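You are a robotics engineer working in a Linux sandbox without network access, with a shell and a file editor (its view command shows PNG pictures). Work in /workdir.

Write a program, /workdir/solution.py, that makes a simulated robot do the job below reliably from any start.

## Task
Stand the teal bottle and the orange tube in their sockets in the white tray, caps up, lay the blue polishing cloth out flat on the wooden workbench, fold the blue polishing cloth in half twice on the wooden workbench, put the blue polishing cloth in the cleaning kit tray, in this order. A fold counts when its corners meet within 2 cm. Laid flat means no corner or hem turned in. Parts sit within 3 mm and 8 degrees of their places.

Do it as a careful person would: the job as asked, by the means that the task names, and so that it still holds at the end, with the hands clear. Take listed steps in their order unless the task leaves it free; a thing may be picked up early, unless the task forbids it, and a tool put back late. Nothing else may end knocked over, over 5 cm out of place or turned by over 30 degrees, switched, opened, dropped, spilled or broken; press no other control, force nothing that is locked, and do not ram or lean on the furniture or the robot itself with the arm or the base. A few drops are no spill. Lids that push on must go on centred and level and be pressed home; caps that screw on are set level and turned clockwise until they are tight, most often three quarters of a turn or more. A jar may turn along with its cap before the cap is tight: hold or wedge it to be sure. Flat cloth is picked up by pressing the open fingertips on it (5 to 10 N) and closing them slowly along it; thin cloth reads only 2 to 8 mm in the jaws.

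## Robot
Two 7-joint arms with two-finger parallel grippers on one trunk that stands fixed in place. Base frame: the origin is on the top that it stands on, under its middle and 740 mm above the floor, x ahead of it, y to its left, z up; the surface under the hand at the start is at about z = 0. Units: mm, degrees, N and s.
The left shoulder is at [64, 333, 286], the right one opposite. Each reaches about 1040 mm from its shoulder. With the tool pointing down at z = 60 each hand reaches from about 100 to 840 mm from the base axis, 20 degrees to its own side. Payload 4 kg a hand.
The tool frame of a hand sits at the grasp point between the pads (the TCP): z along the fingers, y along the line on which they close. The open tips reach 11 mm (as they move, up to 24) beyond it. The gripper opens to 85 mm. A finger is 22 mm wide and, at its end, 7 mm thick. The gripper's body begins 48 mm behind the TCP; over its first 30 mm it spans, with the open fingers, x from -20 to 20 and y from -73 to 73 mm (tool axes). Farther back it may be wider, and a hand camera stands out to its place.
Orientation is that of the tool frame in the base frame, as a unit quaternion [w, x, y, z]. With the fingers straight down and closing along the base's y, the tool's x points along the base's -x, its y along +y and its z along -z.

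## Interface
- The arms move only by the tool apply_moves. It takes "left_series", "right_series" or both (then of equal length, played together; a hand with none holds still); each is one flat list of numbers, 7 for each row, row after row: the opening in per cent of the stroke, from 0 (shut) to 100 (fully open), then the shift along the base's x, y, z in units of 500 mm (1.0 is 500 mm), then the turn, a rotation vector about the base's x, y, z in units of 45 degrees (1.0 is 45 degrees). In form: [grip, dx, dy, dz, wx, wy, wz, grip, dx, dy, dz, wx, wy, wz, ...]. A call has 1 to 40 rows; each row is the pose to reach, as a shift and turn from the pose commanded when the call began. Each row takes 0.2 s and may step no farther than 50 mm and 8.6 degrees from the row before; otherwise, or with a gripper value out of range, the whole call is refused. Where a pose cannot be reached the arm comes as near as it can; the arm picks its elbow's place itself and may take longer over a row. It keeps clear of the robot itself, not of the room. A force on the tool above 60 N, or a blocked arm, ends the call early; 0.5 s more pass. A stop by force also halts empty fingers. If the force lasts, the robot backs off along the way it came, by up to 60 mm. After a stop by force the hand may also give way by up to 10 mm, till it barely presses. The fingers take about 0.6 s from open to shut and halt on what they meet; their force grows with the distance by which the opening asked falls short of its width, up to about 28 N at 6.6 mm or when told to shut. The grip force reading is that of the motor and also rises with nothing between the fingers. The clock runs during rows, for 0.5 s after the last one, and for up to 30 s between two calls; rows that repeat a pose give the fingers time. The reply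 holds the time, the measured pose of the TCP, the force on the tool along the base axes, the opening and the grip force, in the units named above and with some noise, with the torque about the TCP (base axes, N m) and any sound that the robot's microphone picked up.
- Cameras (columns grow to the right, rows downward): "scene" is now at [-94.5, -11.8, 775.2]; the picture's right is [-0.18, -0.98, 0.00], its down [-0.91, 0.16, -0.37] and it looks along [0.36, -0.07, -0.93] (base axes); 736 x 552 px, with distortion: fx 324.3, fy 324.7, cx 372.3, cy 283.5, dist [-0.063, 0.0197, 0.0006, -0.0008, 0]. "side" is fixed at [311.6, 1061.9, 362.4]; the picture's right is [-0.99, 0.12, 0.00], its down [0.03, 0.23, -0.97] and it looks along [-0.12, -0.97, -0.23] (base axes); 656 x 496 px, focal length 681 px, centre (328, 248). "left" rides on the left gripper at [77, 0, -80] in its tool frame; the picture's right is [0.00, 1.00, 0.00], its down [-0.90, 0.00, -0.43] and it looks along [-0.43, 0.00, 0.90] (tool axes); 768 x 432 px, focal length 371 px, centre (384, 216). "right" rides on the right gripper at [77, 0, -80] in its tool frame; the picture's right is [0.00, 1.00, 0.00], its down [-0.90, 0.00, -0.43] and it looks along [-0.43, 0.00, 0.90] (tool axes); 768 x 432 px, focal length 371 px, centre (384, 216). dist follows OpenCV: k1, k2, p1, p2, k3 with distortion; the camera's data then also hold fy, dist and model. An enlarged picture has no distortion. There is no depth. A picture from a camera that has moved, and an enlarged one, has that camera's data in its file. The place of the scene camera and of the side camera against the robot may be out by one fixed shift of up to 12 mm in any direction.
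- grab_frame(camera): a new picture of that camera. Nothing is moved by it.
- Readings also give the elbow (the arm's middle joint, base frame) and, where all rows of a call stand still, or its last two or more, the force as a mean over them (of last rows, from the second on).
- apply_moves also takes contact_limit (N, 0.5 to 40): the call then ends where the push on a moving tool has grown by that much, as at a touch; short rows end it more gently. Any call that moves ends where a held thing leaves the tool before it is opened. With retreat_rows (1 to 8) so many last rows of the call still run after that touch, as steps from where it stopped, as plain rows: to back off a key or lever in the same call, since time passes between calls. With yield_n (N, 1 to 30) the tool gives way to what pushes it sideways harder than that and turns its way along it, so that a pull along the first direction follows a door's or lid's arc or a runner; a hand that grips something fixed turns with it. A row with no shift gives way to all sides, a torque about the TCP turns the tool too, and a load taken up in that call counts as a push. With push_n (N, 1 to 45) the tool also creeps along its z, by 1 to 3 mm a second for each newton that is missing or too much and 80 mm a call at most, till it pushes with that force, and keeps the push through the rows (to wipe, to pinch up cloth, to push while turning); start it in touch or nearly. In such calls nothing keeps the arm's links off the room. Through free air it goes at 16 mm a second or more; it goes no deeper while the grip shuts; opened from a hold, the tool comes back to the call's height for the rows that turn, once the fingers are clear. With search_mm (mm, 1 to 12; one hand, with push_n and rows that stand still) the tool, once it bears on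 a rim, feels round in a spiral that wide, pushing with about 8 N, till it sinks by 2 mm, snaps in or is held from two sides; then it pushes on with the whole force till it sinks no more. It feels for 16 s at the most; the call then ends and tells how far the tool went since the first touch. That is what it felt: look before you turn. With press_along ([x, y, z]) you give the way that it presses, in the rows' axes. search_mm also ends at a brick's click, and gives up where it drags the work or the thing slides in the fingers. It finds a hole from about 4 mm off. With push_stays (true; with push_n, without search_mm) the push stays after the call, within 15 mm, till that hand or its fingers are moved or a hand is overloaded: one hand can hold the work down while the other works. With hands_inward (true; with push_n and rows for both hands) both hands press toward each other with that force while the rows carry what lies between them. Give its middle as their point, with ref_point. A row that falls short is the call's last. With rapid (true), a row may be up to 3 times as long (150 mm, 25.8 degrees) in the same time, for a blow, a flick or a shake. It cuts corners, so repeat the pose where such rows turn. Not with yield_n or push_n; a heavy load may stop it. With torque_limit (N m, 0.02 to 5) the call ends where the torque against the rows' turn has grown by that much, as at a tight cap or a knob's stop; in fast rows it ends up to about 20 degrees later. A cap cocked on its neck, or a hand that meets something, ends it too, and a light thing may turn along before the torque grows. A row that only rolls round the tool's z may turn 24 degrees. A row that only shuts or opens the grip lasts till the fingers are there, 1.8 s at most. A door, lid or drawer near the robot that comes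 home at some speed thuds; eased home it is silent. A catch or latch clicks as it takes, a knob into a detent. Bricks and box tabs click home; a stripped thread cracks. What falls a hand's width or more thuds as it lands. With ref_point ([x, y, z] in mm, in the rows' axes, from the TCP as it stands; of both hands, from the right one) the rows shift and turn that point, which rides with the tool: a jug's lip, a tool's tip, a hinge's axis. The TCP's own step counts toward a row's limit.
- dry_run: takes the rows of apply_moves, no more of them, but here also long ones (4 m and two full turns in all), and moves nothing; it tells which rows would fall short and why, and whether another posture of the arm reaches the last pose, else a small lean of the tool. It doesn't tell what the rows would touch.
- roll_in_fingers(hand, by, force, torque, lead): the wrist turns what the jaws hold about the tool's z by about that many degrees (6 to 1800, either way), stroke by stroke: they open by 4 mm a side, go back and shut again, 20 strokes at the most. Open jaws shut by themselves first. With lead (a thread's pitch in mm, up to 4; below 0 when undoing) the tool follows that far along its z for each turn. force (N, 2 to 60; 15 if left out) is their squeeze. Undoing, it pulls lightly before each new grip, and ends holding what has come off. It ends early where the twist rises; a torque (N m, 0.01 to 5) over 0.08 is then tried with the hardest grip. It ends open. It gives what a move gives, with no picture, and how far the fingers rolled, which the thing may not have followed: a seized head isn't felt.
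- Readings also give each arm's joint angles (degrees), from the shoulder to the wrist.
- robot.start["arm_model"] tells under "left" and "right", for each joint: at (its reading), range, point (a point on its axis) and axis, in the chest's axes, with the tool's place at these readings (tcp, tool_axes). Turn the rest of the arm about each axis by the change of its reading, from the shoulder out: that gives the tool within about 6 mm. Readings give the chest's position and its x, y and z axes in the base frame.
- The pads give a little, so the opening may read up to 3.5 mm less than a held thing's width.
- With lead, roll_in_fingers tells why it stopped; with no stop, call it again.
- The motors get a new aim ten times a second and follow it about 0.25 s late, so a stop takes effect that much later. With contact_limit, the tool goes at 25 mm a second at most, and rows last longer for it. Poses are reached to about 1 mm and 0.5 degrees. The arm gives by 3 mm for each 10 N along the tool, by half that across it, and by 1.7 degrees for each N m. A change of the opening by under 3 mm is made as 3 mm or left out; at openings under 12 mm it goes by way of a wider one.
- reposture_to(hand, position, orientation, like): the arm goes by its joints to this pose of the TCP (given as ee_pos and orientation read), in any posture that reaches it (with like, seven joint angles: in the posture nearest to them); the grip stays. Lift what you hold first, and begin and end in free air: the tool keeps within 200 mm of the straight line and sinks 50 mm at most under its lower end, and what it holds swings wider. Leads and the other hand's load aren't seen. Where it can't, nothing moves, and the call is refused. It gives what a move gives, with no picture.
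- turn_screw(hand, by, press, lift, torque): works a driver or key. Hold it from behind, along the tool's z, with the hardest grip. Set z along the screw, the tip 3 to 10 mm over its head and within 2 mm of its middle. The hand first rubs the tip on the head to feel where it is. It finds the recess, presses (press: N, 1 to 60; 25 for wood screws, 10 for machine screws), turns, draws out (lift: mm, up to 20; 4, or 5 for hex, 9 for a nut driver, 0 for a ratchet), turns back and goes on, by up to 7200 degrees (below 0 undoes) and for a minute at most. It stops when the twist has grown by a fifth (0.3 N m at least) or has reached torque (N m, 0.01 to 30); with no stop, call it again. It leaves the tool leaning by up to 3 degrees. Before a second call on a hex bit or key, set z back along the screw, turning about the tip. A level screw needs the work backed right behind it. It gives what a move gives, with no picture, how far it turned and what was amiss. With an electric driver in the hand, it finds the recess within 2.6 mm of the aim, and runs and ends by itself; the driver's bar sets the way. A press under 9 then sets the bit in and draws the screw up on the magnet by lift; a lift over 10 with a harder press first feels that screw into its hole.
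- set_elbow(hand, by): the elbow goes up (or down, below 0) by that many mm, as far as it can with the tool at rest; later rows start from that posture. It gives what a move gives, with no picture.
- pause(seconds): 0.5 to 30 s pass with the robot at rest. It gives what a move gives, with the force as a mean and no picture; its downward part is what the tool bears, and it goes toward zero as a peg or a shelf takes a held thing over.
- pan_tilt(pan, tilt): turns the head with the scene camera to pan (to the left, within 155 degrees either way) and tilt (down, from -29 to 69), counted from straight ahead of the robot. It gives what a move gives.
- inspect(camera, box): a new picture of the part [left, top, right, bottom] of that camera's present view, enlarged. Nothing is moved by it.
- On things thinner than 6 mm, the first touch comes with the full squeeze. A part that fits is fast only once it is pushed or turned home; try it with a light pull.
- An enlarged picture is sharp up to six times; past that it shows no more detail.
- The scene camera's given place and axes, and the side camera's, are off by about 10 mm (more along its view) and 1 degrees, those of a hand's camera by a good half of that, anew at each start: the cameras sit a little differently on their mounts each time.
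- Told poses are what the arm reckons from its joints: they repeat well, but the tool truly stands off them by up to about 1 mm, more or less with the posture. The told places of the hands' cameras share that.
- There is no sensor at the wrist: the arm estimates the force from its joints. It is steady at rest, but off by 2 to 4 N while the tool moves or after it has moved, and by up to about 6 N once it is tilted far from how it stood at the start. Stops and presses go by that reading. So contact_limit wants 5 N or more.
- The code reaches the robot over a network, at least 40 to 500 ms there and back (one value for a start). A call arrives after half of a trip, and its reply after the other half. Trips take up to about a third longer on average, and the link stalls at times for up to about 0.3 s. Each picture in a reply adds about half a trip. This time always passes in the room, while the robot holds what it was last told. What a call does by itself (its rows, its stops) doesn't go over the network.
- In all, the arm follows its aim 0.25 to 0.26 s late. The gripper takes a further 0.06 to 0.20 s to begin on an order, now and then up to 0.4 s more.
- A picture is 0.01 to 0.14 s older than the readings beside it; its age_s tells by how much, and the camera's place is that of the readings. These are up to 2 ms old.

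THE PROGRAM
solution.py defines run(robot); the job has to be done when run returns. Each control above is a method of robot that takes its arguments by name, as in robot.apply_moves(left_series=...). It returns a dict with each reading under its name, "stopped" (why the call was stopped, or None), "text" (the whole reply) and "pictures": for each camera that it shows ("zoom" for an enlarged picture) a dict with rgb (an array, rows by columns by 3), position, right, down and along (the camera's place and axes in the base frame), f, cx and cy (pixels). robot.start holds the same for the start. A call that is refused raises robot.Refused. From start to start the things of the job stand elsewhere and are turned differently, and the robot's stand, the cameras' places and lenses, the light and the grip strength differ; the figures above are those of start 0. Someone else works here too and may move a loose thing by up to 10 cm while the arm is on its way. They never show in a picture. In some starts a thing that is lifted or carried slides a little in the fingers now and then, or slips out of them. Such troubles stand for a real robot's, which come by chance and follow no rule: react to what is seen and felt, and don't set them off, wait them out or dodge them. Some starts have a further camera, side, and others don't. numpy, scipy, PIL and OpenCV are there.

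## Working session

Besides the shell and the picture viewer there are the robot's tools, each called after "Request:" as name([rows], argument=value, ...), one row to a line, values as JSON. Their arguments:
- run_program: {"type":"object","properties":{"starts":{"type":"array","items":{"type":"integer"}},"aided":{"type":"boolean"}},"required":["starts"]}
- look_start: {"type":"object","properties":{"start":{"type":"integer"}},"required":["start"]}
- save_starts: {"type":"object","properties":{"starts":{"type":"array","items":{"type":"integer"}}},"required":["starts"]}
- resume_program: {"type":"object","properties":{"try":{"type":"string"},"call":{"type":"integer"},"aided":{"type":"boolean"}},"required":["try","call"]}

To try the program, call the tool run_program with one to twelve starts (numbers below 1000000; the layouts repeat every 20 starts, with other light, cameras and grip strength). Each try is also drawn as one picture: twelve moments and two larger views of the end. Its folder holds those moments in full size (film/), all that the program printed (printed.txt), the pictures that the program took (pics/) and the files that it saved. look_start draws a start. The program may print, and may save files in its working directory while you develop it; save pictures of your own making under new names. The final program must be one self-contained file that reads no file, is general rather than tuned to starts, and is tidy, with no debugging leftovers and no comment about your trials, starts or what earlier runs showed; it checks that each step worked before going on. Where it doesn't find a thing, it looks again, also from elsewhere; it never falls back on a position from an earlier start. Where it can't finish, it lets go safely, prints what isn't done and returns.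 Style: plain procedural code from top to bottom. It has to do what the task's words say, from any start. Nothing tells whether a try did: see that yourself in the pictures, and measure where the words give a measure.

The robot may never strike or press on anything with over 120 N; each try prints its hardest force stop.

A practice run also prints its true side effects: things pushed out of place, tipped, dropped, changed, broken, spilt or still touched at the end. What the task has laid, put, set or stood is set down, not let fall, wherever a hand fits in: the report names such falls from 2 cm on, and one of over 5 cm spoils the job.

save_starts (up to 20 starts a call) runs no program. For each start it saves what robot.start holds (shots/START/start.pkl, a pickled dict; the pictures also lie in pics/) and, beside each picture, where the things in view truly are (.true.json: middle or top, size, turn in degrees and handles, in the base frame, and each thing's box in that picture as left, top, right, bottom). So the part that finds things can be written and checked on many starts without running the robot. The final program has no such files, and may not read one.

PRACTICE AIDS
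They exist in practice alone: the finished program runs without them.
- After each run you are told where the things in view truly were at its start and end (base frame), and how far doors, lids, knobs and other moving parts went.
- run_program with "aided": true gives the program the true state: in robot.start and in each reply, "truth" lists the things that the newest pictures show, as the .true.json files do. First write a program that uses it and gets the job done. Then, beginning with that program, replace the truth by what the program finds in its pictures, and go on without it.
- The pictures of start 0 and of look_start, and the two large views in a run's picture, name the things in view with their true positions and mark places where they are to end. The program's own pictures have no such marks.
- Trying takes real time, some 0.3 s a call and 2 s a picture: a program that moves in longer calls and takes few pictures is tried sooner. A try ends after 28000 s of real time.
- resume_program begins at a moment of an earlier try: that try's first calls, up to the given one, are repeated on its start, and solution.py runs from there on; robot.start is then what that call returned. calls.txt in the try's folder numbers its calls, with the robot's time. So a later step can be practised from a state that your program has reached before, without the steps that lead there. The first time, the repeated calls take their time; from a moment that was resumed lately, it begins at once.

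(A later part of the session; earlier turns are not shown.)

```bash
cd /workdir && cat src/a_base.py src/dbg.py
```

```text
import numpy as np
import cv2
from scipy.optimize import least_squares
from scipy.spatial.transform import Rotation

UP = np.array([0.0, 0.0, 1.0])
DOWN = np.diag([-1.0, 1.0, -1.0])
HANDS = ("left", "right")
SIDE = {"left": 1.0, "right": -1.0}
STROKE = 85.0
CEILING = 555.0          # joint centres stay this low, under the wall shelf
WALL = 640.0             # and this near, clear of the wall behind the bench

READY = np.array([-89.0, 65.0, -121.0, 127.0, 52.0, 97.0, 133.0])
CAMERA = np.array([77.0, 0.0, -80.0])

WOOD = np.array([0.667, 0.529, 0.392], np.float32)
COLOURS = {              # hue range, saturation range and least value, once the bench is made WOOD
    "teal": ((150, 198), (0.25, 1), 0.12),
    "orange": ((5, 32), (0.63, 1), 0.3),
    "blue": ((199, 250), (0.12, 1), 0.08),
    "white": ((0, 360), (0, 0.24), 0.42),
    "bright": ((0, 360), (0.27, 1), 0.08),
}

state = {}


class Trouble(Exception):
    """A step that cannot be carried on."""


# ---------------------------------------------------------------- geometry

def unit(v):
    v = np.asarray(v, float)
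    return v / max(np.linalg.norm(v), 1e-9)


def turn(vector):
    return Rotation.from_rotvec(np.asarray(vector, float), degrees=True).as_matrix()


def turn_between(r0, r1):
    return Rotation.from_matrix(r1 @ r0.T).as_rotvec(degrees=True)


def heading(v):
    return np.degrees(np.arctan2(v[1], v[0]))


def toward(angle):
    return np.array([np.cos(np.radians(angle)), np.sin(np.radians(angle))])


def wrap(angle, period=360.0):
    return (angle + period / 2) % period - period / 2


def at(xy, z):
    return np.array([xy[0], xy[1], z], float)


def attitude(yaw, lean=0.0):
    """Fingers down with the camera looking toward yaw; lean swings the tips that way."""
    return turn([0, 0, yaw]) @ turn([0, -lean, 0]) @ DOWN


def tip_reach(gap):
    """How far the fingertips stand beyond the TCP at this opening."""
    return np.sqrt(57.0 ** 2 - (gap / 2 - 6.0) ** 2) - 32.8


# -------------------------------------------------------------------- arms

def call(name, **arguments):
    reply = getattr(state["robot"], name)(**arguments)
    if "left_ee_pos" in reply:
        state["now"] = reply
    return reply


def pose(hand):
    w, x, y, z = state["now"][hand + "_orientation"]
    return np.array(state["now"][hand + "_ee_pos"], float), Rotation.from_quat([x, y, z, w]).as_matrix()


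def joints(hand):
    return np.array(state["now"][hand + "_joint angles"], float)


def gap(hand):
    return state["now"][hand + "_finger_gap"]


def force(hand):
    return np.array(state["now"][hand + "_contact_force"], float)


def forward(hand, q):
    """Tool place, tool axes, joint points and joint axes for these joint angles."""
    model = state["model"][hand]
    r, t = np.eye(3), state["chest"].copy()
    points, axes = [], []
    for p, a, change in zip(np.array(model["point"]), np.array(model["axis"]), np.asarray(q) - model["at"]):
        points.append(r @ p + t)
        axes.append(r @ a)
        step = cv2.Rodrigues(a * np.radians(change))[0]
        t = t + r @ (p - step @ p)
        r = r @ step
    return r @ model["tcp"] + t, r @ np.array(model["tool_axes"]).T, np.array(points), np.array(axes)


def follow(hand, q, goal):
    """The posture in which the arm reaches a nearby pose with the least joint motion."""
    for _ in range(2):
        p, r, points, axes = forward(hand, q)
        error = np.r_[(goal[0] - p) / 1000, cv2.Rodrigues(goal[1] @ r.T)[0].ravel()]
        jacobian = np.vstack([np.cross(axes, p - points).T / 1000, axes.T])
        q = q + np.degrees(jacobian.T @ np.linalg.solve(jacobian @ jacobian.T + 1e-5 * np.eye(6), error))
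    return q


def swung(hand, q, rise):
    """The posture after the elbow has gone up by that much with the tool at rest."""
    p, r, points, _ = forward(hand, q)
    goal = points[3, 2] + rise
    for _ in range(12):
        _, _, points, axes = forward(hand, q)
        free = np.linalg.svd(np.vstack([np.cross(axes, p - points).T / 1000, axes.T]))[2][-1]
        slope = forward(hand, q + free)[2][3, 2] - points[3, 2]
        if abs(goal - points[3, 2]) < 3 or abs(slope) < 0.2:
            break
        q = follow(hand, q + free * np.clip((goal - points[3, 2]) / slope, -12, 12), (p, r))
    return q


def room(hand, q):
    """A posture's margin, in about degrees, to joint stops, the shelf, the wall and the bench."""
    limits = np.array(state["model"][hand]["range"])
    points = forward(hand, q)[2]
    margins = [(q - limits[:, 0]).min() - 3, (limits[:, 1] - q).min() - 3, (points[3, 2] - 200) / 4]
    for x, _, z in points[[3, 5]]:
        margins += [max(CEILING - z, 190 - x) / 4, (WALL - x) / 4]
    return min(margins)


def best_elbow(hand, q, poses):
    """The elbow shift after which the arm gets farthest along these poses, and its postures that far."""
    least = min(0.0, room(hand, q) - 1)
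    best = (0, [])
    for rise in (0, -50, 50, -100, 100, -150, 150):
        posture, postures = swung(hand, q, rise), []
        if room(hand, posture) < least:
            continue
        for goal in poses:
            posture = follow(hand, posture, goal)
            if room(hand, posture) < least:
                break
            postures.append(posture)
        if len(postures) > len(best[1]):
            best = (rise, postures)
        if len(postures) == len(poses):
            break
    return best


def end_posture(hand, route):
    """The posture in which the arm would end this route, or None if it has no way along it."""
    q = joints(hand)
    poses = steps({hand: pose(hand)}, {hand: route}, 220.0)[hand]
    while poses:
        postures = best_elbow(hand, q, poses)[1]
        if not postures:
            return None
        q, poses = postures[-1], poses[len(postures):]
    return q


def steps(starts, routes, speed):
    """Cuts the legs (place, axes, opening) of each hand's route into rows of equal count."""
    rows = {hand: [] for hand in routes}
    last = dict(starts)
    for leg in range(len(next(iter(routes.values())))):
        count = 1
        for hand, route in routes.items():
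            (p0, r0), (p1, r1) = last[hand][:2], route[leg][:2]
            count = max(count, np.linalg.norm(p1 - p0) / (speed * 0.2), np.linalg.norm(turn_between(r0, r1)) / 8.0)
        count = int(np.ceil(count))
        for hand, route in routes.items():
            (p0, r0), (p1, r1, opening) = last[hand][:2], route[leg]
            spin = turn_between(r0, r1)
            for share in np.arange(1, count + 1) / count:
                rows[hand].append((p0 + share * (p1 - p0), turn(share * spin) @ r0, opening))
            last[hand] = route[leg]
    return rows


def play(rows, **options):
    """Sends rows of (place, axes, opening in mm) for one or both hands."""
    base = {hand: pose(hand) for hand in rows}
    total = len(next(iter(rows.values())))
    done = 0
    while done < total:
        count = min(40, total - done)
        for hand in rows:
            for i in range(1, count):
                if np.linalg.norm(turn_between(base[hand][1], rows[hand][done + i][1])) > 120:
                    count = i
                    break
        series = {}
        for hand in rows:
            flat = []
            for p, r, opening in rows[hand][done:done + count]:
                flat += [np.clip(100 * opening / STROKE, 0, 100), *((p - base[hand][0]) / 500),
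                         *(turn_between(base[hand][1], r) / 45)]
            series[hand + "_series"] = [float(v) for v in flat]
            base[hand] = rows[hand][done + count - 1][:2]
            state["opening"][hand] = rows[hand][done + count - 1][2]
        reply = call("apply_moves", **series, **options)
        trace(reply, list(rows), {h: rows[h][done + count - 1] for h in rows}) #DBG
        if reply["stopped"]:
            return reply["stopped"]
        done += count
    return None


def leg(hand, p, r=None, opening=None):
    return (np.asarray(p, float), pose(hand)[1] if r is None else r,
            state["opening"][hand] if opening is None else opening)


def travel(routes, speed=220.0, **options):
    """Takes one or both hands along their legs, moving an elbow where it would be in the way."""
    rows = steps({hand: pose(hand) for hand in routes}, routes, speed)
    while any(rows.values()):
        plans = {hand: best_elbow(hand, joints(hand), rows[hand]) for hand in rows}
        count = min(len(postures) for _, postures in plans.values())
        if count == 0:
            raise Trouble("an arm has no way to its next pose")
        for hand, (rise, _) in plans.items():
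            if rise:
                print('  elbow', hand, rise, count, len(rows[hand])) #DBG
                call("set_elbow", hand=hand, by=float(rise))
        stopped = play({hand: rows[hand][:count] for hand in rows}, **options)
        if stopped:
            return stopped
        rows = {hand: rows[hand][count:] for hand in rows}
    return None


def move(hand, p, r=None, opening=None, speed=220.0, **options):
    return travel({hand: [leg(hand, p, r, opening)]}, speed, **options)


def yaw_of(hand):
    """The hand's yaw, counted through whole turns as its wrist has rolled."""
    yaw = heading(pose(hand)[1][:, 1]) - 90
    rolled = SIDE[hand] * (88 - joints(hand)[6])
    return rolled + wrap(yaw - rolled)


def swing(hand, p, yaw, lean, opening=STROKE):
    """Takes a hand to a pose high over the bench, turning it the way that its wrist allows."""
    start, now = pose(hand)[0], yaw_of(hand)
    route = []
    if abs(yaw - now) > 100:
        route.append(leg(hand, at((start + p) / 2, max(start[2], p[2], 170)), attitude((now + yaw) / 2), opening))
    elif np.linalg.norm((p - start)[:2]) > 120 and min(start[2], p[2]) < 170:
        route.append(leg(hand, at((start + p) / 2, 200), attitude((now + yaw) / 2, lean), opening))
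    return travel({hand: route + [leg(hand, p, attitude(yaw, lean), opening)]})


def set_fingers(hand, opening):
    p, r = pose(hand)
    return play({hand: [(p, r, opening)]})


def reposture(hand, q):
    p, r, _, _ = forward(hand, q)
    x, y, z, w = Rotation.from_matrix(r).as_quat()
    reply = call("reposture_to", hand=hand, position=p.tolist(), orientation=[w, x, y, z], like=[float(v) for v in q])
    trace(reply, [hand]) #DBG


def lower_elbows():
    """Draws both hands out from under the shelf and swings the elbows out and down."""
    starts = {hand: pose(hand) for hand in HANDS}

    def wrist_roll(hand, route):
        q = joints(hand)
        for row in steps(starts, {hand: route}, 200.0)[hand]:
            q = follow(hand, q, row)
        return abs(q[6])

    routes = {}
    for hand in HANDS:
        options = [[(np.array([230.0, SIDE[hand] * 520, 200.0]), attitude(SIDE[hand] * yaw), STROKE)]
                   for yaw in (0, 40, 80)]
        routes[hand] = min(options, key=lambda route: wrist_roll(hand, route))
    play(steps(starts, routes, 200.0))
    for hand in HANDS:
        reposture(hand, (joints(hand) + READY) / 2)
        reposture(hand, READY)




_print = print
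_log = open('log.txt', 'w')
def print(*a):
    _print(*a, file=_log, flush=True)
    if a and not str(a[0]).startswith(' '): _print(*a)


def trace(reply, hands, goals={}):
    for h, g in goals.items():
        e = np.linalg.norm(pose(h)[0] - g[0]); a = np.linalg.norm(turn_between(pose(h)[1], g[1]))
        if (e > 12 or a > 4) and not reply['stopped']: print('  SHORT', h, round(e), round(a), np.round(joints(h)), reply['text'].splitlines()[-1][:200])
    print('  t%.0f' % reply['time'], *['%s p%s g%.1f F%s el%d' % (h[0], np.round(reply[h+'_ee_pos']).astype(int), reply[h+'_finger_gap'], np.round(reply[h+'_contact_force']).astype(int), reply[h+'_elbow'][2]) for h in hands], reply['stopped'] or '', *[k for k in reply if 'leant' in k or 'sound' in k or 'heard' in k or 'short' in k])


def begin(robot):
    s = robot.start
    state.update(robot=robot, now=s, chest=np.array(s['chest position'], float),
                 opening={h: (0.0 if s[h+'_finger_force'] > 5 else s[h+'_finger_gap']) for h in HANDS})
    state['model'] = s.get('arm_model') or ARM_MODEL
    state.update(mount={c: np.zeros(6) for c in ('left', 'right', 'scene', 'side')}, gain={})
    for c, pic in s.get('pictures', {}).items():
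        if c in ('left', 'right', 'scene'): as_view(pic, c)


ARM_MODEL = {'left': {'at': [54.74, -13.31, 27.25, 111.75, 6.13, 80.2, 150.78], 'range': [[-175.0, 175.0], [-126.0, 126.0], [-175.0, 175.0], [2.0, 145.0], [-175.0, 175.0], [-117.0, 117.0], [-175.0, 175.0]], 'point': [[60.0, 330.0, -128.3], [64.4, 333.1, 0.0], [41.6, 376.3, 204.8], [10.7, 410.3, 410.2], [187.0, 304.6, 375.3], [278.1, 253.5, 357.2], [277.9, 253.4, 189.8]], 'axis': [[0.0, 0.0, -1.0], [0.8165, 0.5773, 0.0], [-0.1329, 0.1879, 0.9732], [0.4687, 0.8771, -0.1054], [0.8604, -0.4802, -0.1706], [0.4874, 0.8732, -0.0002], [-0.0004, 0.0, -1.0]], 'slides': [False, False, False, False, False, False, False], 'tcp': [277.9, 253.4, 47.7], 'tool_axes': [[-1.0, -0.001, 0.0004], [-0.001, 1.0, 0.0], [-0.0004, 0.0, -1.0]]}, 'right': {'at': [8.71, 26.6, -30.59, 93.29, 14.6, 64.1, 136.92], 'range': [[-175.0, 175.0], [-126.0, 126.0], [-175.0, 175.0], [2.0, 145.0], [-175.0, 175.0], [-117.0, 117.0], [-175.0, 175.0]], 'point': [[60.0, -330.0, -128.3], [60.8, -335.3, 0.0], [154.9, -327.3, 188.2], [244.3, -308.1, 377.7], [377.6, -175.0, 288.3], [447.1, -109.7, 242.1], [447.0, -109.4, 74.7]], 'axis': [[0.0, 0.0, 1.0], [-0.1515, 0.9885, 0.0], [-0.4425, -0.0678, -0.8942], [-0.5802, 0.782, 0.2278], [-0.6573, -0.6147, 0.436], [-0.6827, 0.7307, 0.001], [0.0, -0.0014, 1.0]], 'slides': [False, False, False, False, False, False, False], 'tcp': [447.0, -109.2, -67.4], 'tool_axes': [[-1.0, 0.0005, 0.0], [0.0005, 1.0, 0.0014], [0.0, 0.0014, -1.0]]}}


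STARTS = {(447.1, 277.9): 0, (452.4, 453.1): 1, (459.5, 485.6): 2, (375.7, 451.9): 3, (452.2, 422.3): 4, (450.1, 402.2): 5, (458.1, 466.6): 6, (453.3, 301.3): 7, (455.9, 416.0): 8, (451.4, 491.3): 9, (455.4, 495.7): 10, (449.1, 452.9): 11, (374.7, 456.7): 12, (375.4, 511.6): 13, (373.0, 452.8): 14, (457.7, 450.5): 15, (375.9, 459.7): 16, (361.8, 403.1): 17, (454.5, 472.7): 18, (370.9, 459.3): 19}


def which():
    s = state['robot'].start
    return min(STARTS.items(), key=lambda kv: abs(kv[0][0] - s['right_ee_pos'][0]) + abs(kv[0][1] - s['left_ee_pos'][0]))[1]


_call = call
def call(name, **arguments):
    reply = _call(name, **arguments)
    if name == 'grab_frame':
        for c in reply.get('truth', []):
            if c['name'] == 'blue polishing cloth':
                state['true'] = np.array(c['own_corners'], float)
                print('  TRUTH', np.round(c['own_corners']).astype(int).tolist(), 'open', c['lies_open'], 'top', c['top_z'])
    return reply
```

```bash
cd /workdir && cat src/b_sight.py src/c_parts.py
```

```text
# ----------------------------------------------------------------- cameras

def project(view, points):
    """Pixels of base-frame points in a picture."""
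    local = (np.asarray(points, float) - view["position"]) @ view["axes"]
    depth = np.maximum(local[..., 2], 1.0)
    x, y = local[..., 0] / depth, local[..., 1] / depth
    if view.get("dist") is not None:
        k1, k2, p1, p2, k3 = view["dist"]
        s = x * x + y * y
        bend = 1 + k1 * s + k2 * s ** 2 + k3 * s ** 3
        x, y = x * bend + 2 * p1 * x * y + p2 * (s + 2 * x * x), y * bend + p1 * (s + 2 * y * y) + 2 * p2 * x * y
    return np.stack([view["cx"] - 0.5 + view["f"] * x, view["cy"] - 0.5 + view.get("fy", view["f"]) * y], -1)


def redraw(view, points):
    """The picture's colours at a grid of base-frame points; black where it shows nothing."""
    pixels = project(view, points).astype(np.float32)
    return cv2.remap(view["rgb"], pixels[..., 0], pixels[..., 1], cv2.INTER_LINEAR)


def overhead(view, centre, half, z, step):
    """The picture redrawn on the level plane z, with the base-frame place of each cell."""
    offsets = np.arange(-half, half + step / 2, step)
    cells = np.stack(np.meshgrid(centre[0] + offsets, centre[1] + offsets, indexing="ij"), -1)
    return redraw(view, np.dstack([cells, np.full(cells.shape[:2], float(z))])), cells


def remounted(view, error):
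    """The view with its camera shifted and turned on its mount."""
    position, axes = view["told"]
    return dict(view, position=position + axes @ error[:3], axes=axes @ turn(error[3:]))


def as_view(picture, camera):
    """A picture with the colour cast and the known error of the mount taken out."""
    told = (np.array(picture["position"], float), np.array([picture[k] for k in ("right", "down", "along")]).T)
    view = remounted(dict(picture, told=told, rgb=picture["rgb"].astype(np.float32) / 255), state["mount"][camera])
    if camera not in state["gain"]:
        bench = overhead(view, (400, 0), 300, 0, 4)[0].reshape(-1, 3)
        state["gain"][camera] = WOOD / np.median(bench[(bench[:, 0] > 0.15) & (bench[:, 0] > 1.15 * bench[:, 2])], 0)
    view["rgb"] *= state["gain"][camera]
    return view


def look(camera):
    return as_view(call("grab_frame", camera=camera)["pictures"][camera], camera)


def viewpoint(target, yaw, lean, distance):
    """The hand's pose from which its camera looks at the target."""
    r = attitude(yaw, lean)
    return np.asarray(target, float) - r @ (CAMERA + unit([-0.43, 0, 0.90]) * distance), r


def coloured(rgb, name):
    hue, saturation, value = np.moveaxis(cv2.cvtColor(rgb, cv2.COLOR_RGB2HSV), -1, 0)
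    hues, saturations, dimmest = COLOURS[name]
    return ((hue >= hues[0]) & (hue <= hues[1]) & (saturation >= saturations[0])
            & (saturation <= saturations[1]) & (value >= dimmest))


def patches(mask, least):
    """The connected parts of a mask with at least that many cells, largest first."""
    count, labels, stats, _ = cv2.connectedComponentsWithStats(mask.astype(np.uint8))
    order = sorted(range(1, count), key=lambda i: -stats[i, cv2.CC_STAT_AREA])
    return [labels == i for i in order if stats[i, cv2.CC_STAT_AREA] >= least]


def morph(mask, operation, size):
    kernel = cv2.getStructuringElement(cv2.MORPH_ELLIPSE, (size, size))
    return cv2.morphologyEx(mask.astype(np.uint8), operation, kernel) > 0


def hull(mask):
    return cv2.fillConvexPoly(np.zeros(mask.shape, np.uint8), cv2.convexHull(cv2.findNonZero(mask.astype(np.uint8))), 1) > 0


def rectangle(points):
    """Middle, unit vector of the long side, length and width of the tightest rectangle."""
    corners = cv2.boxPoints(cv2.minAreaRect(np.asarray(points, np.float32))).astype(float)
    long, short = sorted([corners[1] - corners[0], corners[2] - corners[1]], key=np.linalg.norm, reverse=True)
    return corners.mean(0), unit(long), np.linalg.norm(long), np.linalg.norm(short)


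def view_from(target, yaw, lean, distance):
    """Takes the right hand to a viewpoint, at a safe height, and looks."""
    p, r = viewpoint(target, yaw, lean, distance)
    swing("right", p, yaw, lean)
    return look("right")


def search(see, first=None):
    """Looks over the bench with the right hand until something is seen."""
    places = [(380, -230), (360, -450), (380, 0), (520, -300), (330, -660), (220, -170), (520, -50)]
    for place in ([] if first is None else [first]) + places:
        try:
            found = see(view_from(at(place, 0), 0, -10, 350))
        except Trouble:
            continue
        if found is not None:
            return found
    return None


# ------------------------------------------------------------ tray, sockets

def see_tray(view, z=30.0):
    """The white tray's rectangle and the middles of the coloured rings in it, widest first."""
    rgb, cells = overhead(view, view["position"] + 300 * view["axes"][:, 2], 420, z, 1.0)
    for white in patches(coloured(rgb, "white"), 12000):
        inside = hull(white)
        rings = patches(morph(coloured(rgb, "bright") & morph(inside, cv2.MORPH_ERODE, 11), cv2.MORPH_OPEN, 3), 300)
        rings = [cells[hull(ring)] for ring in rings]
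        rings = [ring.mean(0) for ring in rings if rectangle(ring)[2] < 75 and rectangle(ring)[3] > 22]
        if len(rings) == 2:
            return rectangle(cells[inside]), rings
    return None


def see_ring(view, guess, reach=14.0):
    """Middle, inner and outer radius of a ring's top, on the plane of the guess, and how plain it is."""
    step, half = 0.25, 50.0
    rgb, _ = overhead(view, guess, half, guess[2], step)
    shades = cv2.GaussianBlur(np.log(rgb + 0.05), (0, 0), 1.5)
    shades = np.dstack([shades.mean(2), 2 * (shades[..., 0] - shades[..., 1]), 2 * (shades[..., 2] - shades[..., 1])])
    slopes = np.gradient(shades, axis=0), np.gradient(shades, axis=1)
    spokes = toward(np.arange(0, 360, 7.5)).T

    def best(middles, radii):
        points = ((middles[:, None, None] + radii[:, None, None] * spokes + half) / step).astype(np.float32)
        points = points.reshape(len(middles), -1, 2)
        along = [cv2.remap(s, points[..., 1], points[..., 0], cv2.INTER_LINEAR).reshape(len(middles), len(radii), -1, 3)
                 for s in slopes]
        edge = np.sqrt(np.linalg.norm(along[0] * spokes[:, :1] + along[1] * spokes[:, 1:], axis=-1)).mean(-1)
        apart = radii[None, :] - radii[:, None]
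        pairs = (edge[:, :, None] + edge[:, None, :]) * ((apart > 3.5) & (apart < 12))
        i, inner, outer = np.unravel_index(pairs.argmax(), pairs.shape)
        return middles[i], radii[inner], radii[outer], pairs.max() / (2 * np.median(edge))

    def grid(extent, pitch):
        line = np.arange(-extent, extent + pitch / 2, pitch)
        return np.stack(np.meshgrid(line, line), -1).reshape(-1, 2)

    middle, inner, outer, plainness = best(grid(reach, 0.7), np.arange(7.0, 32.0, 0.5))
    close = np.arange(-0.6, 0.61, 0.1)
    middle, inner, outer, _ = best(middle + grid(0.7, 0.07), np.r_[inner + close, outer + close])
    return at(guess[:2] + middle, guess[2]), inner, outer, plainness


def fit_mount(sightings, rings):
    """The camera's error on its mount and the rings' places that best explain all sightings."""
    def misses(x):
        pixels = [project(remounted(view, x[:6]), x[6 + 3 * i:9 + 3 * i]) - pixel for view, i, pixel in sightings]
        return np.r_[np.ravel(pixels), x[:3] / 8, x[3:6] / 1.0]

    fit = least_squares(misses, np.r_[np.zeros(6), np.ravel(rings)], loss="soft_l1")
    return fit.x[:6], fit.x[6:].reshape(-1, 3), np.abs(fit.fun[:-6])


def survey_tray(first=None):
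    """Finds the tray and its sockets, and from several views of them the right camera's error."""
    for _ in range(3):
        found = search(see_tray, (360, -420) if first is None else first)
        if found is None:
            break
        rings = [at(ring, 30) for ring in found[1]]
        middle = at(np.mean(rings, 0), 0)
        sightings = []
        for yaw, lean, distance, aside in ((0, -20, 230, 90), (0, -5, 240, -110), (-55, -30, 220, 0), (-115, -5, 240, 40)):
            view = view_from(middle + at(aside * toward(yaw + 90), 0), yaw, lean, distance)
            for i, guess in enumerate(rings):
                top, _, _, plainness = see_ring(view, guess)
                print('  ring', i, np.round(top, 1), round(plainness, 2)) #DBG
                if plainness > 1.6:
                    sightings.append((view, i, project(view, top)))
        if len(sightings) >= 7:
            error, rings, misses = fit_mount(sightings, rings)
            print('  mount', np.round(error, 2), np.round(rings, 1).tolist(), np.round(misses.max(), 2)) #DBG
            if misses.max() < 2.0:
                state["mount"]["right"] = error
                return list(rings)
        first = middle[:2]
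    raise Trouble("the tray's sockets were not found")


# ----------------------------------------------------------- bottle and tube

def see_part(view, colour, radius=12.0):
    """A lying part's foot, the way to its white cap, its radius and the length of its coloured body."""
    rgb, cells = overhead(view, view["position"] + 250 * view["axes"][:, 2], 400, radius, 1.0)
    found = patches(morph(morph(coloured(rgb, colour), cv2.MORPH_OPEN, 3), cv2.MORPH_CLOSE, 7), 350)
    found = [rectangle(cells[patch]) for patch in found]
    found = [box for box in found if 12 < box[3] < 55 and 1.7 * box[3] < box[2] < 135]
    if not found:
        return None
    middle, axis, _, width = found[0]
    for _ in range(2):
        rgb, cells = overhead(view, middle, 90, width / 2, 0.4)
        body = cells[hull(patches(morph(morph(coloured(rgb, colour), cv2.MORPH_OPEN, 5), cv2.MORPH_CLOSE, 17), 1)[0])]
        middle, axis, length, width = rectangle(body)
    axis = np.linalg.svd(body - body.mean(0), full_matrices=False)[2][0]
    along, across = (cells - middle) @ axis, np.abs((cells - middle) @ [-axis[1], axis[0]])
    white = coloured(rgb, "white")
    caps = []
    for end in (1, -1):
        strip = (end * along > length / 2 + 1) & (end * along < length / 2 + 9)
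        caps.append(white[strip & (across < 5)].mean()
                    - white[strip & (across > width / 2 + 3) & (across < width / 2 + 9)].mean())
    if max(caps) < 0.3:
        return None
    axis = axis if caps[0] > caps[1] else -axis
    return dict(foot=middle - axis * length / 2, axis=axis, radius=width / 2, length=length)


def pick_part(colour):
    """Grips the lying part across its body, the camera on the cap's side. Gives how it is held."""
    part = search(lambda view: see_part(view, colour))
    for _ in range(4):
        if part is None:
            return None
        middle = part["foot"] + part["axis"] * part["length"] / 2
        yaw = wrap(heading(-part["axis"]) + 110) - 110
        seen, part = part, see_part(view_from(at(middle, 0), yaw, -20, 200), colour)
        print('  part', part) #DBG
        if part is not None and np.linalg.norm(part["foot"] - seen["foot"]) < 25 and part["axis"] @ seen["axis"] > 0.9:
            break
    yaw += wrap(heading(-part["axis"]) - yaw)
    radius, height = part["radius"], max(40.0, 0.62 * part["length"])
    spot = at(part["foot"] + height * part["axis"], radius)
    lean = float(np.clip((WALL - 25 - spot[0]) / 5.4, 3, 20)) if part["axis"][0] > 0.5 else 20.0
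    r = attitude(yaw, lean)
    beyond = tip_reach(2 * radius) - (radius - 1.5 - 11 * np.sin(np.radians(lean))) / np.cos(np.radians(lean))
    grasp = spot - beyond * r[:, 2]
    opening = 2 * radius + 26
    move("right", grasp + UP * (2 * radius + 12), r, opening)
    if move("right", grasp, r, opening, contact_limit=10):
        move("right", grasp + UP * 80)
        return None
    set_fingers("right", 0)
    if abs(gap("right") - 2 * radius + 1) > 4.5:
        set_fingers("right", opening)
        move("right", grasp + UP * 80)
        return None
    look("right") #DBG
    return dict(spot=spot, yaw=yaw, lean=lean, beyond=beyond, height=height, radius=radius)


def upright_pose(held, foot, yaw):
    """The hand's pose that stands the held part with its foot at that place."""
    r = attitude(yaw, held["lean"] - 90)
    return foot + UP * held["height"] - held["beyond"] * r[:, 2], r


def seat_part(held, socket):
    """Carries the held part over its socket, turns it upright and lowers it in. True if it went in."""
    move("right", pose("right")[0] + UP * 110)
    for yaw in (-105, -90, -120, -75):
        route = [leg("right", at(held["spot"] + (socket - held["spot"]) * min(1, 1.5 * share), 190),
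                     attitude(held["yaw"] + (yaw - held["yaw"]) * share, held["lean"] - 90 * share ** 2))
                 for share in (1 / 3, 2 / 3, 1)] + [leg("right", *upright_pose(held, socket + UP * 15, yaw))]
        if end_posture("right", route) is not None:
            break
    travel({"right": route})
    look("right") #DBG
    seated = upright_pose(held, at(socket, 4), yaw)
    move("right", seated[0], seated[1], contact_limit=6)
    if pose("right")[0][2] > seated[0][2] + 6:
        play({"right": [(*pose("right"), 0)] * 2}, push_n=10, search_mm=6, press_along=[0, 0, -1])
        print(state['now']['text'][-500:]) #DBG
    print('  left', np.round(pose("right")[0] - seated[0], 1)) #DBG
    look("right") #DBG
    if pose("right")[0][2] > seated[0][2] + 13:
        return False
    set_fingers("right", 2 * held["radius"] + 18)
    p, r = pose("right")
    back = p - 45 * r[:, 2] + UP * 10
    travel({"right": [leg("right", back), leg("right", at(back, 190)), leg("right", at(socket, 210), attitude(yaw + 20, -20), STROKE)]})
    return True
```

```bash
cd /workdir && cat src/d_cloth.py t/h14.py t/b17.py
```

```text
# ------------------------------------------------------------------- cloth

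def see_cloth(view):
    """The outline of the cloth on the bench."""
    rgb, cells = overhead(view, view["position"] + 420 * view["axes"][:, 2], 450, 2, 1.0)
    found = patches(morph(coloured(rgb, "blue"), cv2.MORPH_OPEN, 3), 4000)
    if not found:
        return None
    contour = max(cv2.findContours(found[0].astype(np.uint8), cv2.RETR_EXTERNAL, cv2.CHAIN_APPROX_NONE)[0], key=len)
    return cells[contour[:, 0, 1], contour[:, 0, 0]]


def quadrilateral(outline, ahead=0.0):
    """Where the outline's four sides meet: far left, near left, near right and far right, seen toward ahead."""
    middle, axis, _, _ = rectangle(outline)
    first = ahead + wrap(heading(axis) - ahead, 90)
    lines = []
    for angle in first + np.arange(4) * 90:
        out, along = (outline - middle) @ toward(angle), (outline - middle) @ toward(angle + 90)
        side = outline[(out > 0) & (np.abs(along) < 0.75 * along.max())]
        dx, dy, x, y = cv2.fitLine(side.astype(np.float32), cv2.DIST_HUBER, 0, 0.01, 0.01).ravel()
        lines.append((np.array([-dy, dx], float), float(dx * y - dy * x)))
    pairs = [(lines[i], lines[(i + 1) % 4]) for i in range(4)]
    return np.array([np.linalg.lstsq([a[0], b[0]], [a[1], b[1]], rcond=None)[0] for a, b in pairs])


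def tipped(r, way, angle):
    """The attitude with the wrist tipped toward that way."""
    return turn(np.cross(UP, at(way, 0)) * angle) @ r


def tip_leg(hand, tip, r, opening=None):
    """A leg given by the place of the fingertips."""
    opening = state["opening"][hand] if opening is None else opening
    return leg(hand, np.asarray(tip, float) - r[:, 2] * tip_reach(opening), r, opening)


def tip_of(hand):
    p, r = pose(hand)
    return p + r[:, 2] * tip_reach(gap(hand))


def pinch(spots, width, push=6.0, step=10.0):
    """Presses the open fingertips on the cloth and closes them along it."""
    travel({hand: [tip_leg(hand, at(xy, 80), r, width), tip_leg(hand, at(xy, 6 + 11 * abs(r[2, 0])), r, width)]
            for hand, (xy, r) in spots.items()})
    openings = [width] * 4 + list(np.linspace(width, 12, int((width - 12) / step) + 1))[1:] + [0] * 2
    play({hand: [(*pose(hand), opening) for opening in openings] for hand in spots}, push_n=push)




def overview(c, name):
    p, r = viewpoint(at(np.array(c) + [0, -80], 0), -90, -40, 440)
    travel({'right': [leg('right', p, r, 85)], 'left': [leg('left', [330, 350, 180], attitude(20), 85)]})
    o = see_cloth(look('right')); Q = quadrilateral(o); C = state['true']
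    if 'shift' not in state: state['shift'] = (C[0, :2] + C[1, :2] - Q[1] - Q[2]) / 2
    return Q + state['shift']


def I(v): return ' '.join('%d' % x for x in np.round(np.ravel(v)))


def report(name, way, hands=(), hang=False):
    C = state['true']; a = UP if hang else at(way, 0); s = np.cross(UP, at(way, 0))
    g = [gap(h) for h in hands]
    if name[-1] == '1': print(name, g, 'along', I([(C[3] - C[0]) @ a, (C[2] - C[1]) @ a]), 'lat', I([(C[3] - C[0]) @ s, (C[2] - C[1]) @ s]), '=', I([np.linalg.norm(C[3] - C[0]), np.linalg.norm(C[2] - C[1])]), 'z', I(C[:, 2]))
    else: print(name, g, 'along', I((C - C.mean(0)) @ a), 'lat', I((C - C.mean(0)) @ s), '=', I(max(np.linalg.norm(p - q) for p in C for q in C)), 'z', I(C[:, 2]))


def grab(P, R, w, push, shut=None):
    shut = shut or {h: 0 for h in P}
    for attempt in range(2):
        travel({h: [tip_leg(h, at(P[h], 60), R[h], w), tip_leg(h, at(P[h], 7 + 11 * abs(R[h][2, 0])), R[h], w)] for h in P})
        play({h: [(*pose(h), o) for o in [w] * 4 + [w * .7, max(w * .4, shut[h] + 13)] + [shut[h]] * 3] for h in P}, push_n=push)
        if all(gap(h) > 1.3 for h in P): return
        print('missed', [gap(h) for h in P])
        play({h: [(*pose(h), o) for o in (12, w * .6, w + 2)] for h in P}, push_n=5)
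        w += 6
    raise Trouble('no grip')


def flat(name):
    Q = overview((430, 20), 'flat'); C = state['true']
    print('seen shear %.1f' % (heading(Q[0] + Q[1] - Q[2] - Q[3]) - 90 - heading(Q[0] + Q[3] - Q[1] - Q[2])))
    side = heading(C[3] - C[0] + C[2] - C[1])
    print(name, I(C), 'sides', I([np.linalg.norm(C[i] - C[i - 1]) for i in range(4)]), 'shear %.1f' % (heading(C[0] - C[1]) - 90 - side))


def spread(s, w, ze, twist, xe=545, yc=20, slant=0):
    look('scene'); C = state['true']
    k = twist / 45
    spot = C[2, :2] + (4.95 + 3 * k) * toward(47) + (4.95 + 5 * k) * toward(137)
    grab({'left': C[3, :2] + s * toward(-138), 'right': spot}, {'left': attitude(-48), 'right': attitude(2 - twist)}, w, 8)
    hw = {'left': 150 - (s + w / 2) * 0.707 - 1, 'right': 150 - (s + w / 2) * 0.707 - 1 - 10 * k}
    X = np.array([1., 0]); dx = {'left': 0, 'right': 10 * k}
    R = {'left': attitude(-45), 'right': attitude(45 - twist)}
    if travel({h: [leg(h, at(pose(h)[0], 110)), tip_leg(h, [320, yc + SIDE[h] * hw[h], 200], tipped(R[h], X, 20)), tip_leg(h, [200, yc + SIDE[h] * hw[h], 282], tipped(R[h], X, 38))] for h in HANDS}, speed=150): raise Trouble('slip')
    if slant:
        c, sn = toward(slant)
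        if travel({h: [tip_leg(h, [200, yc + SIDE[h] * hw[h] * c, 312 - (h == 'right') * 2 * hw[h] * sn], turn([slant * .3, 0, 0]) @ tipped(R[h], X, 45))] * 3 + [tip_leg(h, [200, yc + SIDE[h] * hw[h], 282], tipped(R[h], X, 38))] for h in HANDS}, speed=150): raise Trouble('slip')
    travel({h: [tip_leg(h, [x + dx[h], yc + SIDE[h] * hw[h], z], tipped(R[h], X, a)) for x, z, a in ((295, 238, 26), (470, 62, 8), (xe - 20, ze + 2, 0), (xe, ze, 0))] for h in HANDS}, speed=130)
    play({h: [(*pose(h), 40)] for h in HANDS})
    travel({h: [leg(h, at(pose(h)[0], 80))] for h in HANDS})
    flat('flat')


def lay(ends, R, way, path, name, zipper={}):
    total = path[-1][0]
    def L(h, i):
        s, z, a = path[i]
        return tip_leg(h, at(ends[h] + (s - total) * way, z + zipper.get(h, 0) * (1, 1, .4, 0, 0)[i]), tipped(R[h], way, a))
    lift = {h: [tip_leg(h, at(tip_of(h), path[0][1] + 5), R[h]), L(h, 0)] for h in ends}
    if travel(lift, speed=140): raise Trouble('slip')
    if name[0] != ' ':
        look('scene'); report('hang' + name, way, ends, True); look('right')
    travel({h: [L(h, i) for i in range(1, len(path))] for h in ends}, speed=110)


def let_go(R, way, opening):
    play({h: [(*pose(h), opening)] for h in R})
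    travel({h: [leg(h, pose(h)[0] - 30 * pose(h)[1][:, 2] + at(8 * way, 0)), leg(h, at(pose(h)[0] + at(25 * way, 0), 110), R[h])] for h in R})


OLD = ((0, 145, 0), (35, 112, 6), (135, 35, 16), (165, 18, 18), (185, 8, 20))
NEW = ((0, 135, 25), (120, 98, 25), (170, 60, 22), (205, 22, 20), (220, 8, 20))


def dragged(C0, way):
    look('scene'); print('drag', I((state['true'] - C0)[:, :2] @ way))


def fold1(w, push, off, shut):
    C0 = state['true']; C = C0[:, :2]
    side = heading(C[3] - C[0] + C[2] - C[1]); al = heading(C[0] - C[1]) - 90
    u = toward(al + 90); way = toward(al)
    M = (C[0] + C[1]) / 2 + 144.5 * toward(side)
    R = {'left': attitude(al + 90), 'right': attitude(al - 90)}
    P = {h: M + SIDE[h] * 130 * u + off[h == 'right'] * way for h in HANDS}
    grab(P, R, w, push, dict(zip(HANDS, shut))); g = [gap(h) for h in HANDS]
    lay({h: P[h] + way * (state['xf'] - M[0]) for h in HANDS}, R, way, ((0, 132, 18), (110, 98, 18), (160, 58, 15), (192, 24, 15), (207, 7, 15)), ' 1')
    let_go(R, way, 30)
    Q = overview((390, 20), 'fold1'); print(g); report('fold1', way)
    return Q


def nip(spots, push=8):
    """spots: hand -> (corner, inward unit, D, w, R). The inner finger stays put."""
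    def row(h, o):
        c, d, D, w, r = spots[h]
        return at(c + (D - o / 2) * d, 0)
    W = {h: spots[h][3] for h in spots}; R = {h: spots[h][4] for h in spots}
    travel({h: [tip_leg(h, row(h, W[h]) + 60 * UP, R[h], W[h]), tip_leg(h, row(h, W[h]) + (7 + 11 * abs(R[h][2, 0])) * UP, R[h], W[h])] for h in spots})
    base = {h: pose(h) for h in spots}
    F = [1, 1, 1, 1, .8, .6, .4, .24, 0, 0, 0]; G = [1, 1, 1, .8, .6, .4, .24, .04, .04, .04, .04]
    play({h: [(base[h][0] + row(h, g * W[h]) - row(h, W[h]), base[h][1], f * W[h]) for f, g in zip(F, G)] for h in spots}, push_n=push)
    if any(gap(h) < 1.3 for h in spots): raise Trouble('no grip %s' % [gap(h) for h in spots])


def fold2z(Q, end, D, off, zend, short, side=15, zturn=88, push=9):
    C = state['true'][:, :2]
    mov, sta = ([1, 2], [0, 3]) if end == 'R' else ([0, 3], [1, 2])
    way = unit(C[sta].sum(0) - C[mov].sum(0)); n = toward(heading(way * np.sign(way[1])) - 90); al = heading(n)
    k0 = Q[3] if end == 'R' else Q[0]
    R = {'right': attitude(al, 6), 'left': attitude(al + 180, 6)}; w = D + off
    lip = min(C[mov] @ way); inner = max(C[mov] @ n)
    P = {'right': (lip + D - w / 2) * way + (inner + side) * n, 'left': k0 + (D - w / 2) * way - 20 * n}
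    lat = np.mean(C[mov] @ n) - P['right'] @ n; apart = (P['left'] - P['right']) @ n
    travel({'left': [leg('left', [470, 200, 150], attitude(150))], 'right': [leg('right', [330, -60, 170], attitude(-20))]})
    C0 = state['true']; grab(P, R, w, push); look('right')
    print(end, 'held', gap('right'), gap('left'), 'apart %d' % apart, 'moved', I((state['true'] - C0)[:, :2] @ way), 'z', I(state['true'][:, 2]))
    way = np.array([0, np.sign(way[1])]); n = np.array([1., 0]); R = {'right': attitude(0, 6), 'left': attitude(180, 6)}
    S = np.array([350., -120 if end == 'R' else 190])
    def L(h, o, z, a, n=n): return tip_leg(h, at(o + (h == "left") * apart * n, z), tipped(R[h], np.array([0, SIDE[h]]), a))
    t = tip_of('right')[:2]
    if travel({h: [L(h, t + 25 * way, 90, 0), L(h, (t + S) / 2 + 40 * way, 200, 20), L(h, S, 275, 36)] for h in HANDS}, speed=150): raise Trouble('slip')
    look('scene'); C = state['true']; print('hang', I(C[sta[1]] - C[sta[0]]), 'z', I(C[:, 2]))
    if travel({h: [L(h, S + s * way, z, a) for s, z, a in ((95, 232, 28), (190, 135, 14), (222, zturn, 6))] for h in HANDS}, speed=130): raise Trouble('slip')
    look('right'); C = state['true']; T = C[sta, :2].mean(0); print('half', I(C[sta[1]] - C[sta[0]]), 'at', I(T), 'z', I(C[:, 2]))
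    E = T + short * way - lat * n; t = tip_of('right')[:2]
    if travel({h: [L(h, t + s * (E - t), z, a) for s, z, a in ((.3, 92, 0), (.65, 72, 0), (.9, zend + 14, 0), (1, zend, 0))] for h in HANDS}, speed=110): raise Trouble('slip')
    look('right'); print('shift', I(state['true'][sta, :2].mean(0) - T)); report('laid2', way)
    play({h: [(*pose(h), 40)] for h in HANDS})
    travel({h: [leg(h, at(pose(h)[0], 120), R[h])] for h in HANDS})
    travel({'left': [leg('left', [450, 300, 150], attitude(110))]})
    Q = overview((410, 0), 'fold2'); report('fold2', way); state['way2'] = -way
    return Q




def fold1n(w, push, off=0):
    C = state['true'][:, :2]
    side = heading(C[3] - C[0] + C[2] - C[1]); al = heading(C[0] - C[1]) - 90
    u = toward(al + 90); way = -toward(al)
    M = (C[0] + C[1]) / 2 + (144.5 + off) * toward(side)
    R = {'left': attitude(al + 90), 'right': attitude(al - 90)}
    P = {h: M + SIDE[h] * 130 * u for h in HANDS}
    grab(P, R, w, push); g = [gap(h) for h in HANDS]
    lay({h: P[h] + way * (M[0] - state['xf']) for h in HANDS}, R, way, ((0, 132, 18), (110, 98, 18), (160, 58, 15), (192, 24, 15), (207, 7, 15)), ' 1')
    let_go(R, way * .5, 30)
    Q = overview((410, 20), 'fold1'); print(g); report('fold1', -way)
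    return Q


def sweep(T, R, way, tilt, z, dwell):
    R = {h: tipped(R[h], way, -tilt) for h in R}; s = np.sin(np.radians(tilt))
    def L(h, x, z, o): return tip_leg(h, at(T[h] + x * way, z), R[h], o)
    travel({h: [L(h, -72, 55, 0), L(h, -72, z + 7 * s, 0)] for h in R}, speed=160)
    f = I([force(h)[2] for h in R])
    play({h: [L(h, -72 + o / 2, z + (7 + o / 2) * s, o) for o in np.arange(1, 10) * 80 / 9] for h in R})
    travel({h: [L(h, -32, 50, 80), L(h, -10, 55, 0)] for h in R})
    look('right'); report('open F%s  2' % f, way)
    h = 'right'; R[h] = tipped(R[h], way, tilt + 15)
    travel({h: [L(h, -4, 35, 0), L(h, -4, 2, 0)]}, speed=100); f = force(h)[2]
    call('pause', seconds=dwell); look('right'); report('pressing F%d 2' % f, way)
    travel({h: [L(h, -4, 55, 0)]}); look('right'); report('pressed2', way)


def nip2(spots, push, roll):
    """spots: hand -> (lip, inward, D, w, axes)"""
    def row(h, o):
        c, d, D, w, r = spots[h]
        rr = tipped(r, -d, np.degrees(np.arctan2(roll, max(o, 14) + 7)))
        return at(c + D * d, 0) + unit(np.cross(rr[:, 2], np.cross(at(-d, 0), rr[:, 2]))) * o / 2, rr
    W = {h: spots[h][3] for h in spots}; first = {h: row(h, W[h]) for h in spots}
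    travel({h: [tip_leg(h, first[h][0] + z * UP, first[h][1], W[h]) for z in (60, 9 + roll / 2)] for h in spots})
    base = {h: pose(h)[0] + first[h][1][:, 2] * 14 - first[h][0] for h in spots}
    F = [1, 1, 1, 1, .8, .6, .4, .24, 0, 0, 0]; G = [1, 1, 1, .8, .6, .4, .24, .1, .1, .1, .1]
    play({h: [(base[h] + row(h, g * W[h])[0] - row(h, g * W[h])[1][:, 2] * 14, row(h, g * W[h])[1], f * W[h]) for f, g in zip(F, G)] for h in spots}, push_n=push)


def fold2a(Q, D, side, over, tilt=55, zend=21, push=9):
    C = state['true'][:, :2]; sta, mov = [1, 2], [0, 3]
    way = unit(C[sta].sum(0) - C[mov].sum(0)); n = toward(heading(way) - 90); n *= np.sign(n[0]); al = heading(n)
    R = {'right': attitude(al - 180, 6), 'left': attitude(al, 6)}
    lip = min(C[mov] @ way); inner = min(C[mov] @ n)
    E = {'right': lip * way + (inner - side) * n, 'left': Q[1] + 20 * n}; Ds = {'right': D, 'left': 41}
    P = {h: E[h] + (Ds[h] - 2) * way for h in E}
    lat = np.mean(C[mov] @ n) - P['right'] @ n; apart = (P['left'] - P['right']) @ n
    travel({'right': [leg('right', [470, -60, 170], attitude(-150))], 'left': [leg('left', [340, 260, 150], attitude(10))]})
    C0 = state['true']; nip2({h: (E[h], way, Ds[h], Ds[h] + 8, R[h]) for h in E}, push, 1.2); look('right')
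    print('held', gap('right'), gap('left'), 'apart %d' % apart, 'moved', I((state['true'] - C0)[:, :2] @ way), 'z', I(state['true'][:, 2]))
    drift = (state['true'] - C0)[sta, :2].mean(0)
    m = state['true'][sta, :2].mean(0) - lat * n; k = m + apart * n
    T = {'right': m, 'left': k + way * ((Q[2] + drift - k) @ way)}
    back = {'right': D - over, 'left': 41 - over + 6}
    def L(h, s, z, a): return tip_leg(h, at(P[h] + s * (T[h] - back[h] * way - P[h]), z), tipped(R[h], way, a * (1 if h == 'right' else min(1, 36 / tilt))))
    if travel({h: [L(h, *k) for k in ((.04, 30, 0), (.2, 68, tilt * .1), (.45, 84, tilt * .45), (.7, 72, tilt * .8), (.9, 42, tilt * .93), (1, zend, tilt))] for h in P}, speed=125): raise Trouble('slip')
    look('right'); report('laid2', way)
    play({h: [(*pose(h), 24)] for h in P})
    travel({h: [leg(h, pose(h)[0] + at(25 * way, 6)), leg(h, pose(h)[0] + at(45 * way, 30)), tip_leg(h, at(T[h] - 50 * way, 65), R[h], 0)] for h in P}, speed=110)
    look('right'); report('free2', way); state['way2'] = way
    sweep({'right': T['right'] + (side - 13) * n, 'left': T['left'] + 4 * n}, R, way, 4, 3.5, .5)
    travel({'left': [leg('left', [330, 250, 150], attitude(20), 85)], 'right': [leg('right', [450, -100, 170], attitude(-140), 85)]})
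    return overview((410, -10), 'fold2')


def fold2b(Q, D, short, zend=16, side=18, zturn=88, push=9):
    C = state['true'][:, :2]; mov, sta = [1, 2], [0, 3]
    way = unit(C[sta].sum(0) - C[mov].sum(0)); n = toward(heading(way) - 90); al = heading(n)
    R = {'right': attitude(al - 180, 6), 'left': attitude(al, 6)}
    lip = Q[3] @ way; inner = min(C[mov] @ n)
    E = {'right': lip * way + (inner - side) * n, 'left': Q[2] + 20 * n}; Ds = {'right': D, 'left': 41}
    lat = np.mean(C[mov] @ n) - E['right'] @ n; apart = (E['left'] - E['right']) @ n
    travel({'right': [leg('right', [470, -110, 170], attitude(-150))], 'left': [leg('left', [330, 60, 150], attitude(10))]})
    C0 = state['true']; nip2({h: (E[h], way, Ds[h], Ds[h] + 8, R[h]) for h in E}, push, 1.2); look('right')
    print('held', gap('right'), gap('left'), 'apart %d' % apart, 'moved', I((state['true'] - C0)[:, :2] @ way), 'z', I(state['true'][:, 2]))
    skew = (tip_of('left') - tip_of('right'))[:2] @ way
    way = np.array([0, 1.]); n = np.array([1., 0]); R = {'right': attitude(-180, 6), 'left': attitude(0, 6)}
    S = np.array([450., -120])
    def L(h, o, z, a, up=0): return tip_leg(h, at(o + (h == "left") * (apart * n + skew * way * (1 - up)), z - (h == 'left') * skew * up), tipped(R[h], np.array([0, SIDE[h]]), a))
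    t = tip_of('right')[:2]
    if travel({h: [L(h, t + 25 * way, 90, 0, .5), L(h, (t + S) / 2 + 40 * way, 200, 20, 1), L(h, S, 262, 38, 1)] for h in HANDS}, speed=150): raise Trouble('slip')
    look('scene'); C = state['true']; print('hang', I(C[sta[1]] - C[sta[0]]), 'z', I(C[:, 2]))
    if travel({h: [L(h, S + s * way, z, a, 1) for s, z, a in ((95, 224, 30), (190, 132, 14), (222, zturn, 6))] for h in HANDS}, speed=130): raise Trouble('slip')
    look('right'); C = state['true']; T = C[sta, :2].mean(0); print('half', I(C[sta[1]] - C[sta[0]]), 'at', I(T), 'z', I(C[:, 2]))
    E = T + short * way - lat * n; t = tip_of('right')[:2]
    if travel({h: [L(h, t + s * (E - t), z, a) for s, z, a in ((.3, 92, 0), (.65, 72, 0), (.9, zend + 14, 0), (1, zend, 0))] for h in HANDS}, speed=110): raise Trouble('slip')
    look('right'); print('shift', I(state['true'][sta, :2].mean(0) - T)); report('laid2', -way)
    play({h: [(*pose(h), 40)] for h in HANDS})
    travel({h: [leg(h, at(pose(h)[0], 120), R[h])] for h in HANDS})
    travel({'left': [leg('left', [330, 250, 150], attitude(20), 85)], 'right': [leg('right', [450, -100, 170], attitude(-140), 85)]})
    Q = overview((410, -10), 'fold2'); report('fold2', -way); state['way2'] = -way
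    return Q


def to_tray7(Q, D, zend, centre):
    C0 = state['true']; S = C0[:, :2].mean(0); way2 = state['way2']; h = 'right'
    if max(np.linalg.norm(p - q) for p in C0 for q in C0) > 45: return
    i = int(np.argmin(np.linalg.norm(Q - S, axis=1)))
    lead = unit(Q[i] - Q.mean(0)); c = S + lead * (max(C0[:, :2] @ lead) - S @ lead); way = unit([1, -1])
    spin = wrap(heading(way) - heading(lead)); yaw = heading(lead) - 90
    swing(h, at(c, 150), yaw, 0, D + 10)
    nip2({h: (c, -lead, D, D + 10, attitude(yaw))}, 10, 2.5)
    look('right'); print('held', gap(h)); report('pinch3', way2)
    R = attitude(yaw + spin); x0 = -100
    def L(x, z, a): return tip_leg(h, at(centre + x * way, z), tipped(R, way, a))
    t = tip_of(h)[:2]
    if travel({h: [tip_leg(h, at(t - 25 * lead, 70), attitude(yaw)), tip_leg(h, at(t - 30 * lead, 200), attitude(yaw)), tip_leg(h, at((t + centre + x0 * way) / 2, 200), tipped(attitude(yaw + spin / 2), way, 14)), L(x0, 200, 27), L(x0, 183, 28)]}, speed=150): raise Trouble('slip')
    if travel({h: [L(-65, 135, 25), L(70 - D, 80, 25), L(106 - D, zend, 20)]}, speed=110): raise Trouble('slip')
    let_go({h: R}, way * .3, 36)
    view_from(at(centre, 0), -60, -20, 330)
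    C = state['true'][:, :2]; c, s = toward(-spin); C = (C - C.mean(0)) @ np.array([[c, s], [-s, c]]) + S
    state['true'] = np.c_[C, state['true'][:, 2]]; report('tray2', way2)


ORDER = [0, 1, 2, 4, 5, 6, 7, 8, 9, 10, 11, 12]
WALL = 660


def run(robot):
    begin(robot)
    i = ORDER.index(which())
    v = ((0, 30)[i // 6], (('a', 45, 15, 13), ('a', 47, 36, 13), ('b', 47, 36))[i % 3], ((54, 16), (60, 24))[i // 3 % 2])
    print('V', v)
    try:
        lower_elbows(); state['xf'] = 352
        spread(7, 54, 24, 25, slant=v[0])
        Q = fold1n(68, 9)
        Q = (fold2a if v[1][0] == 'a' else fold2b)(Q, *v[1][1:])
        to_tray7(Q, *v[2], np.array([340., -353]))
    except Trouble as e:
        print('TROUBLE', e)
```

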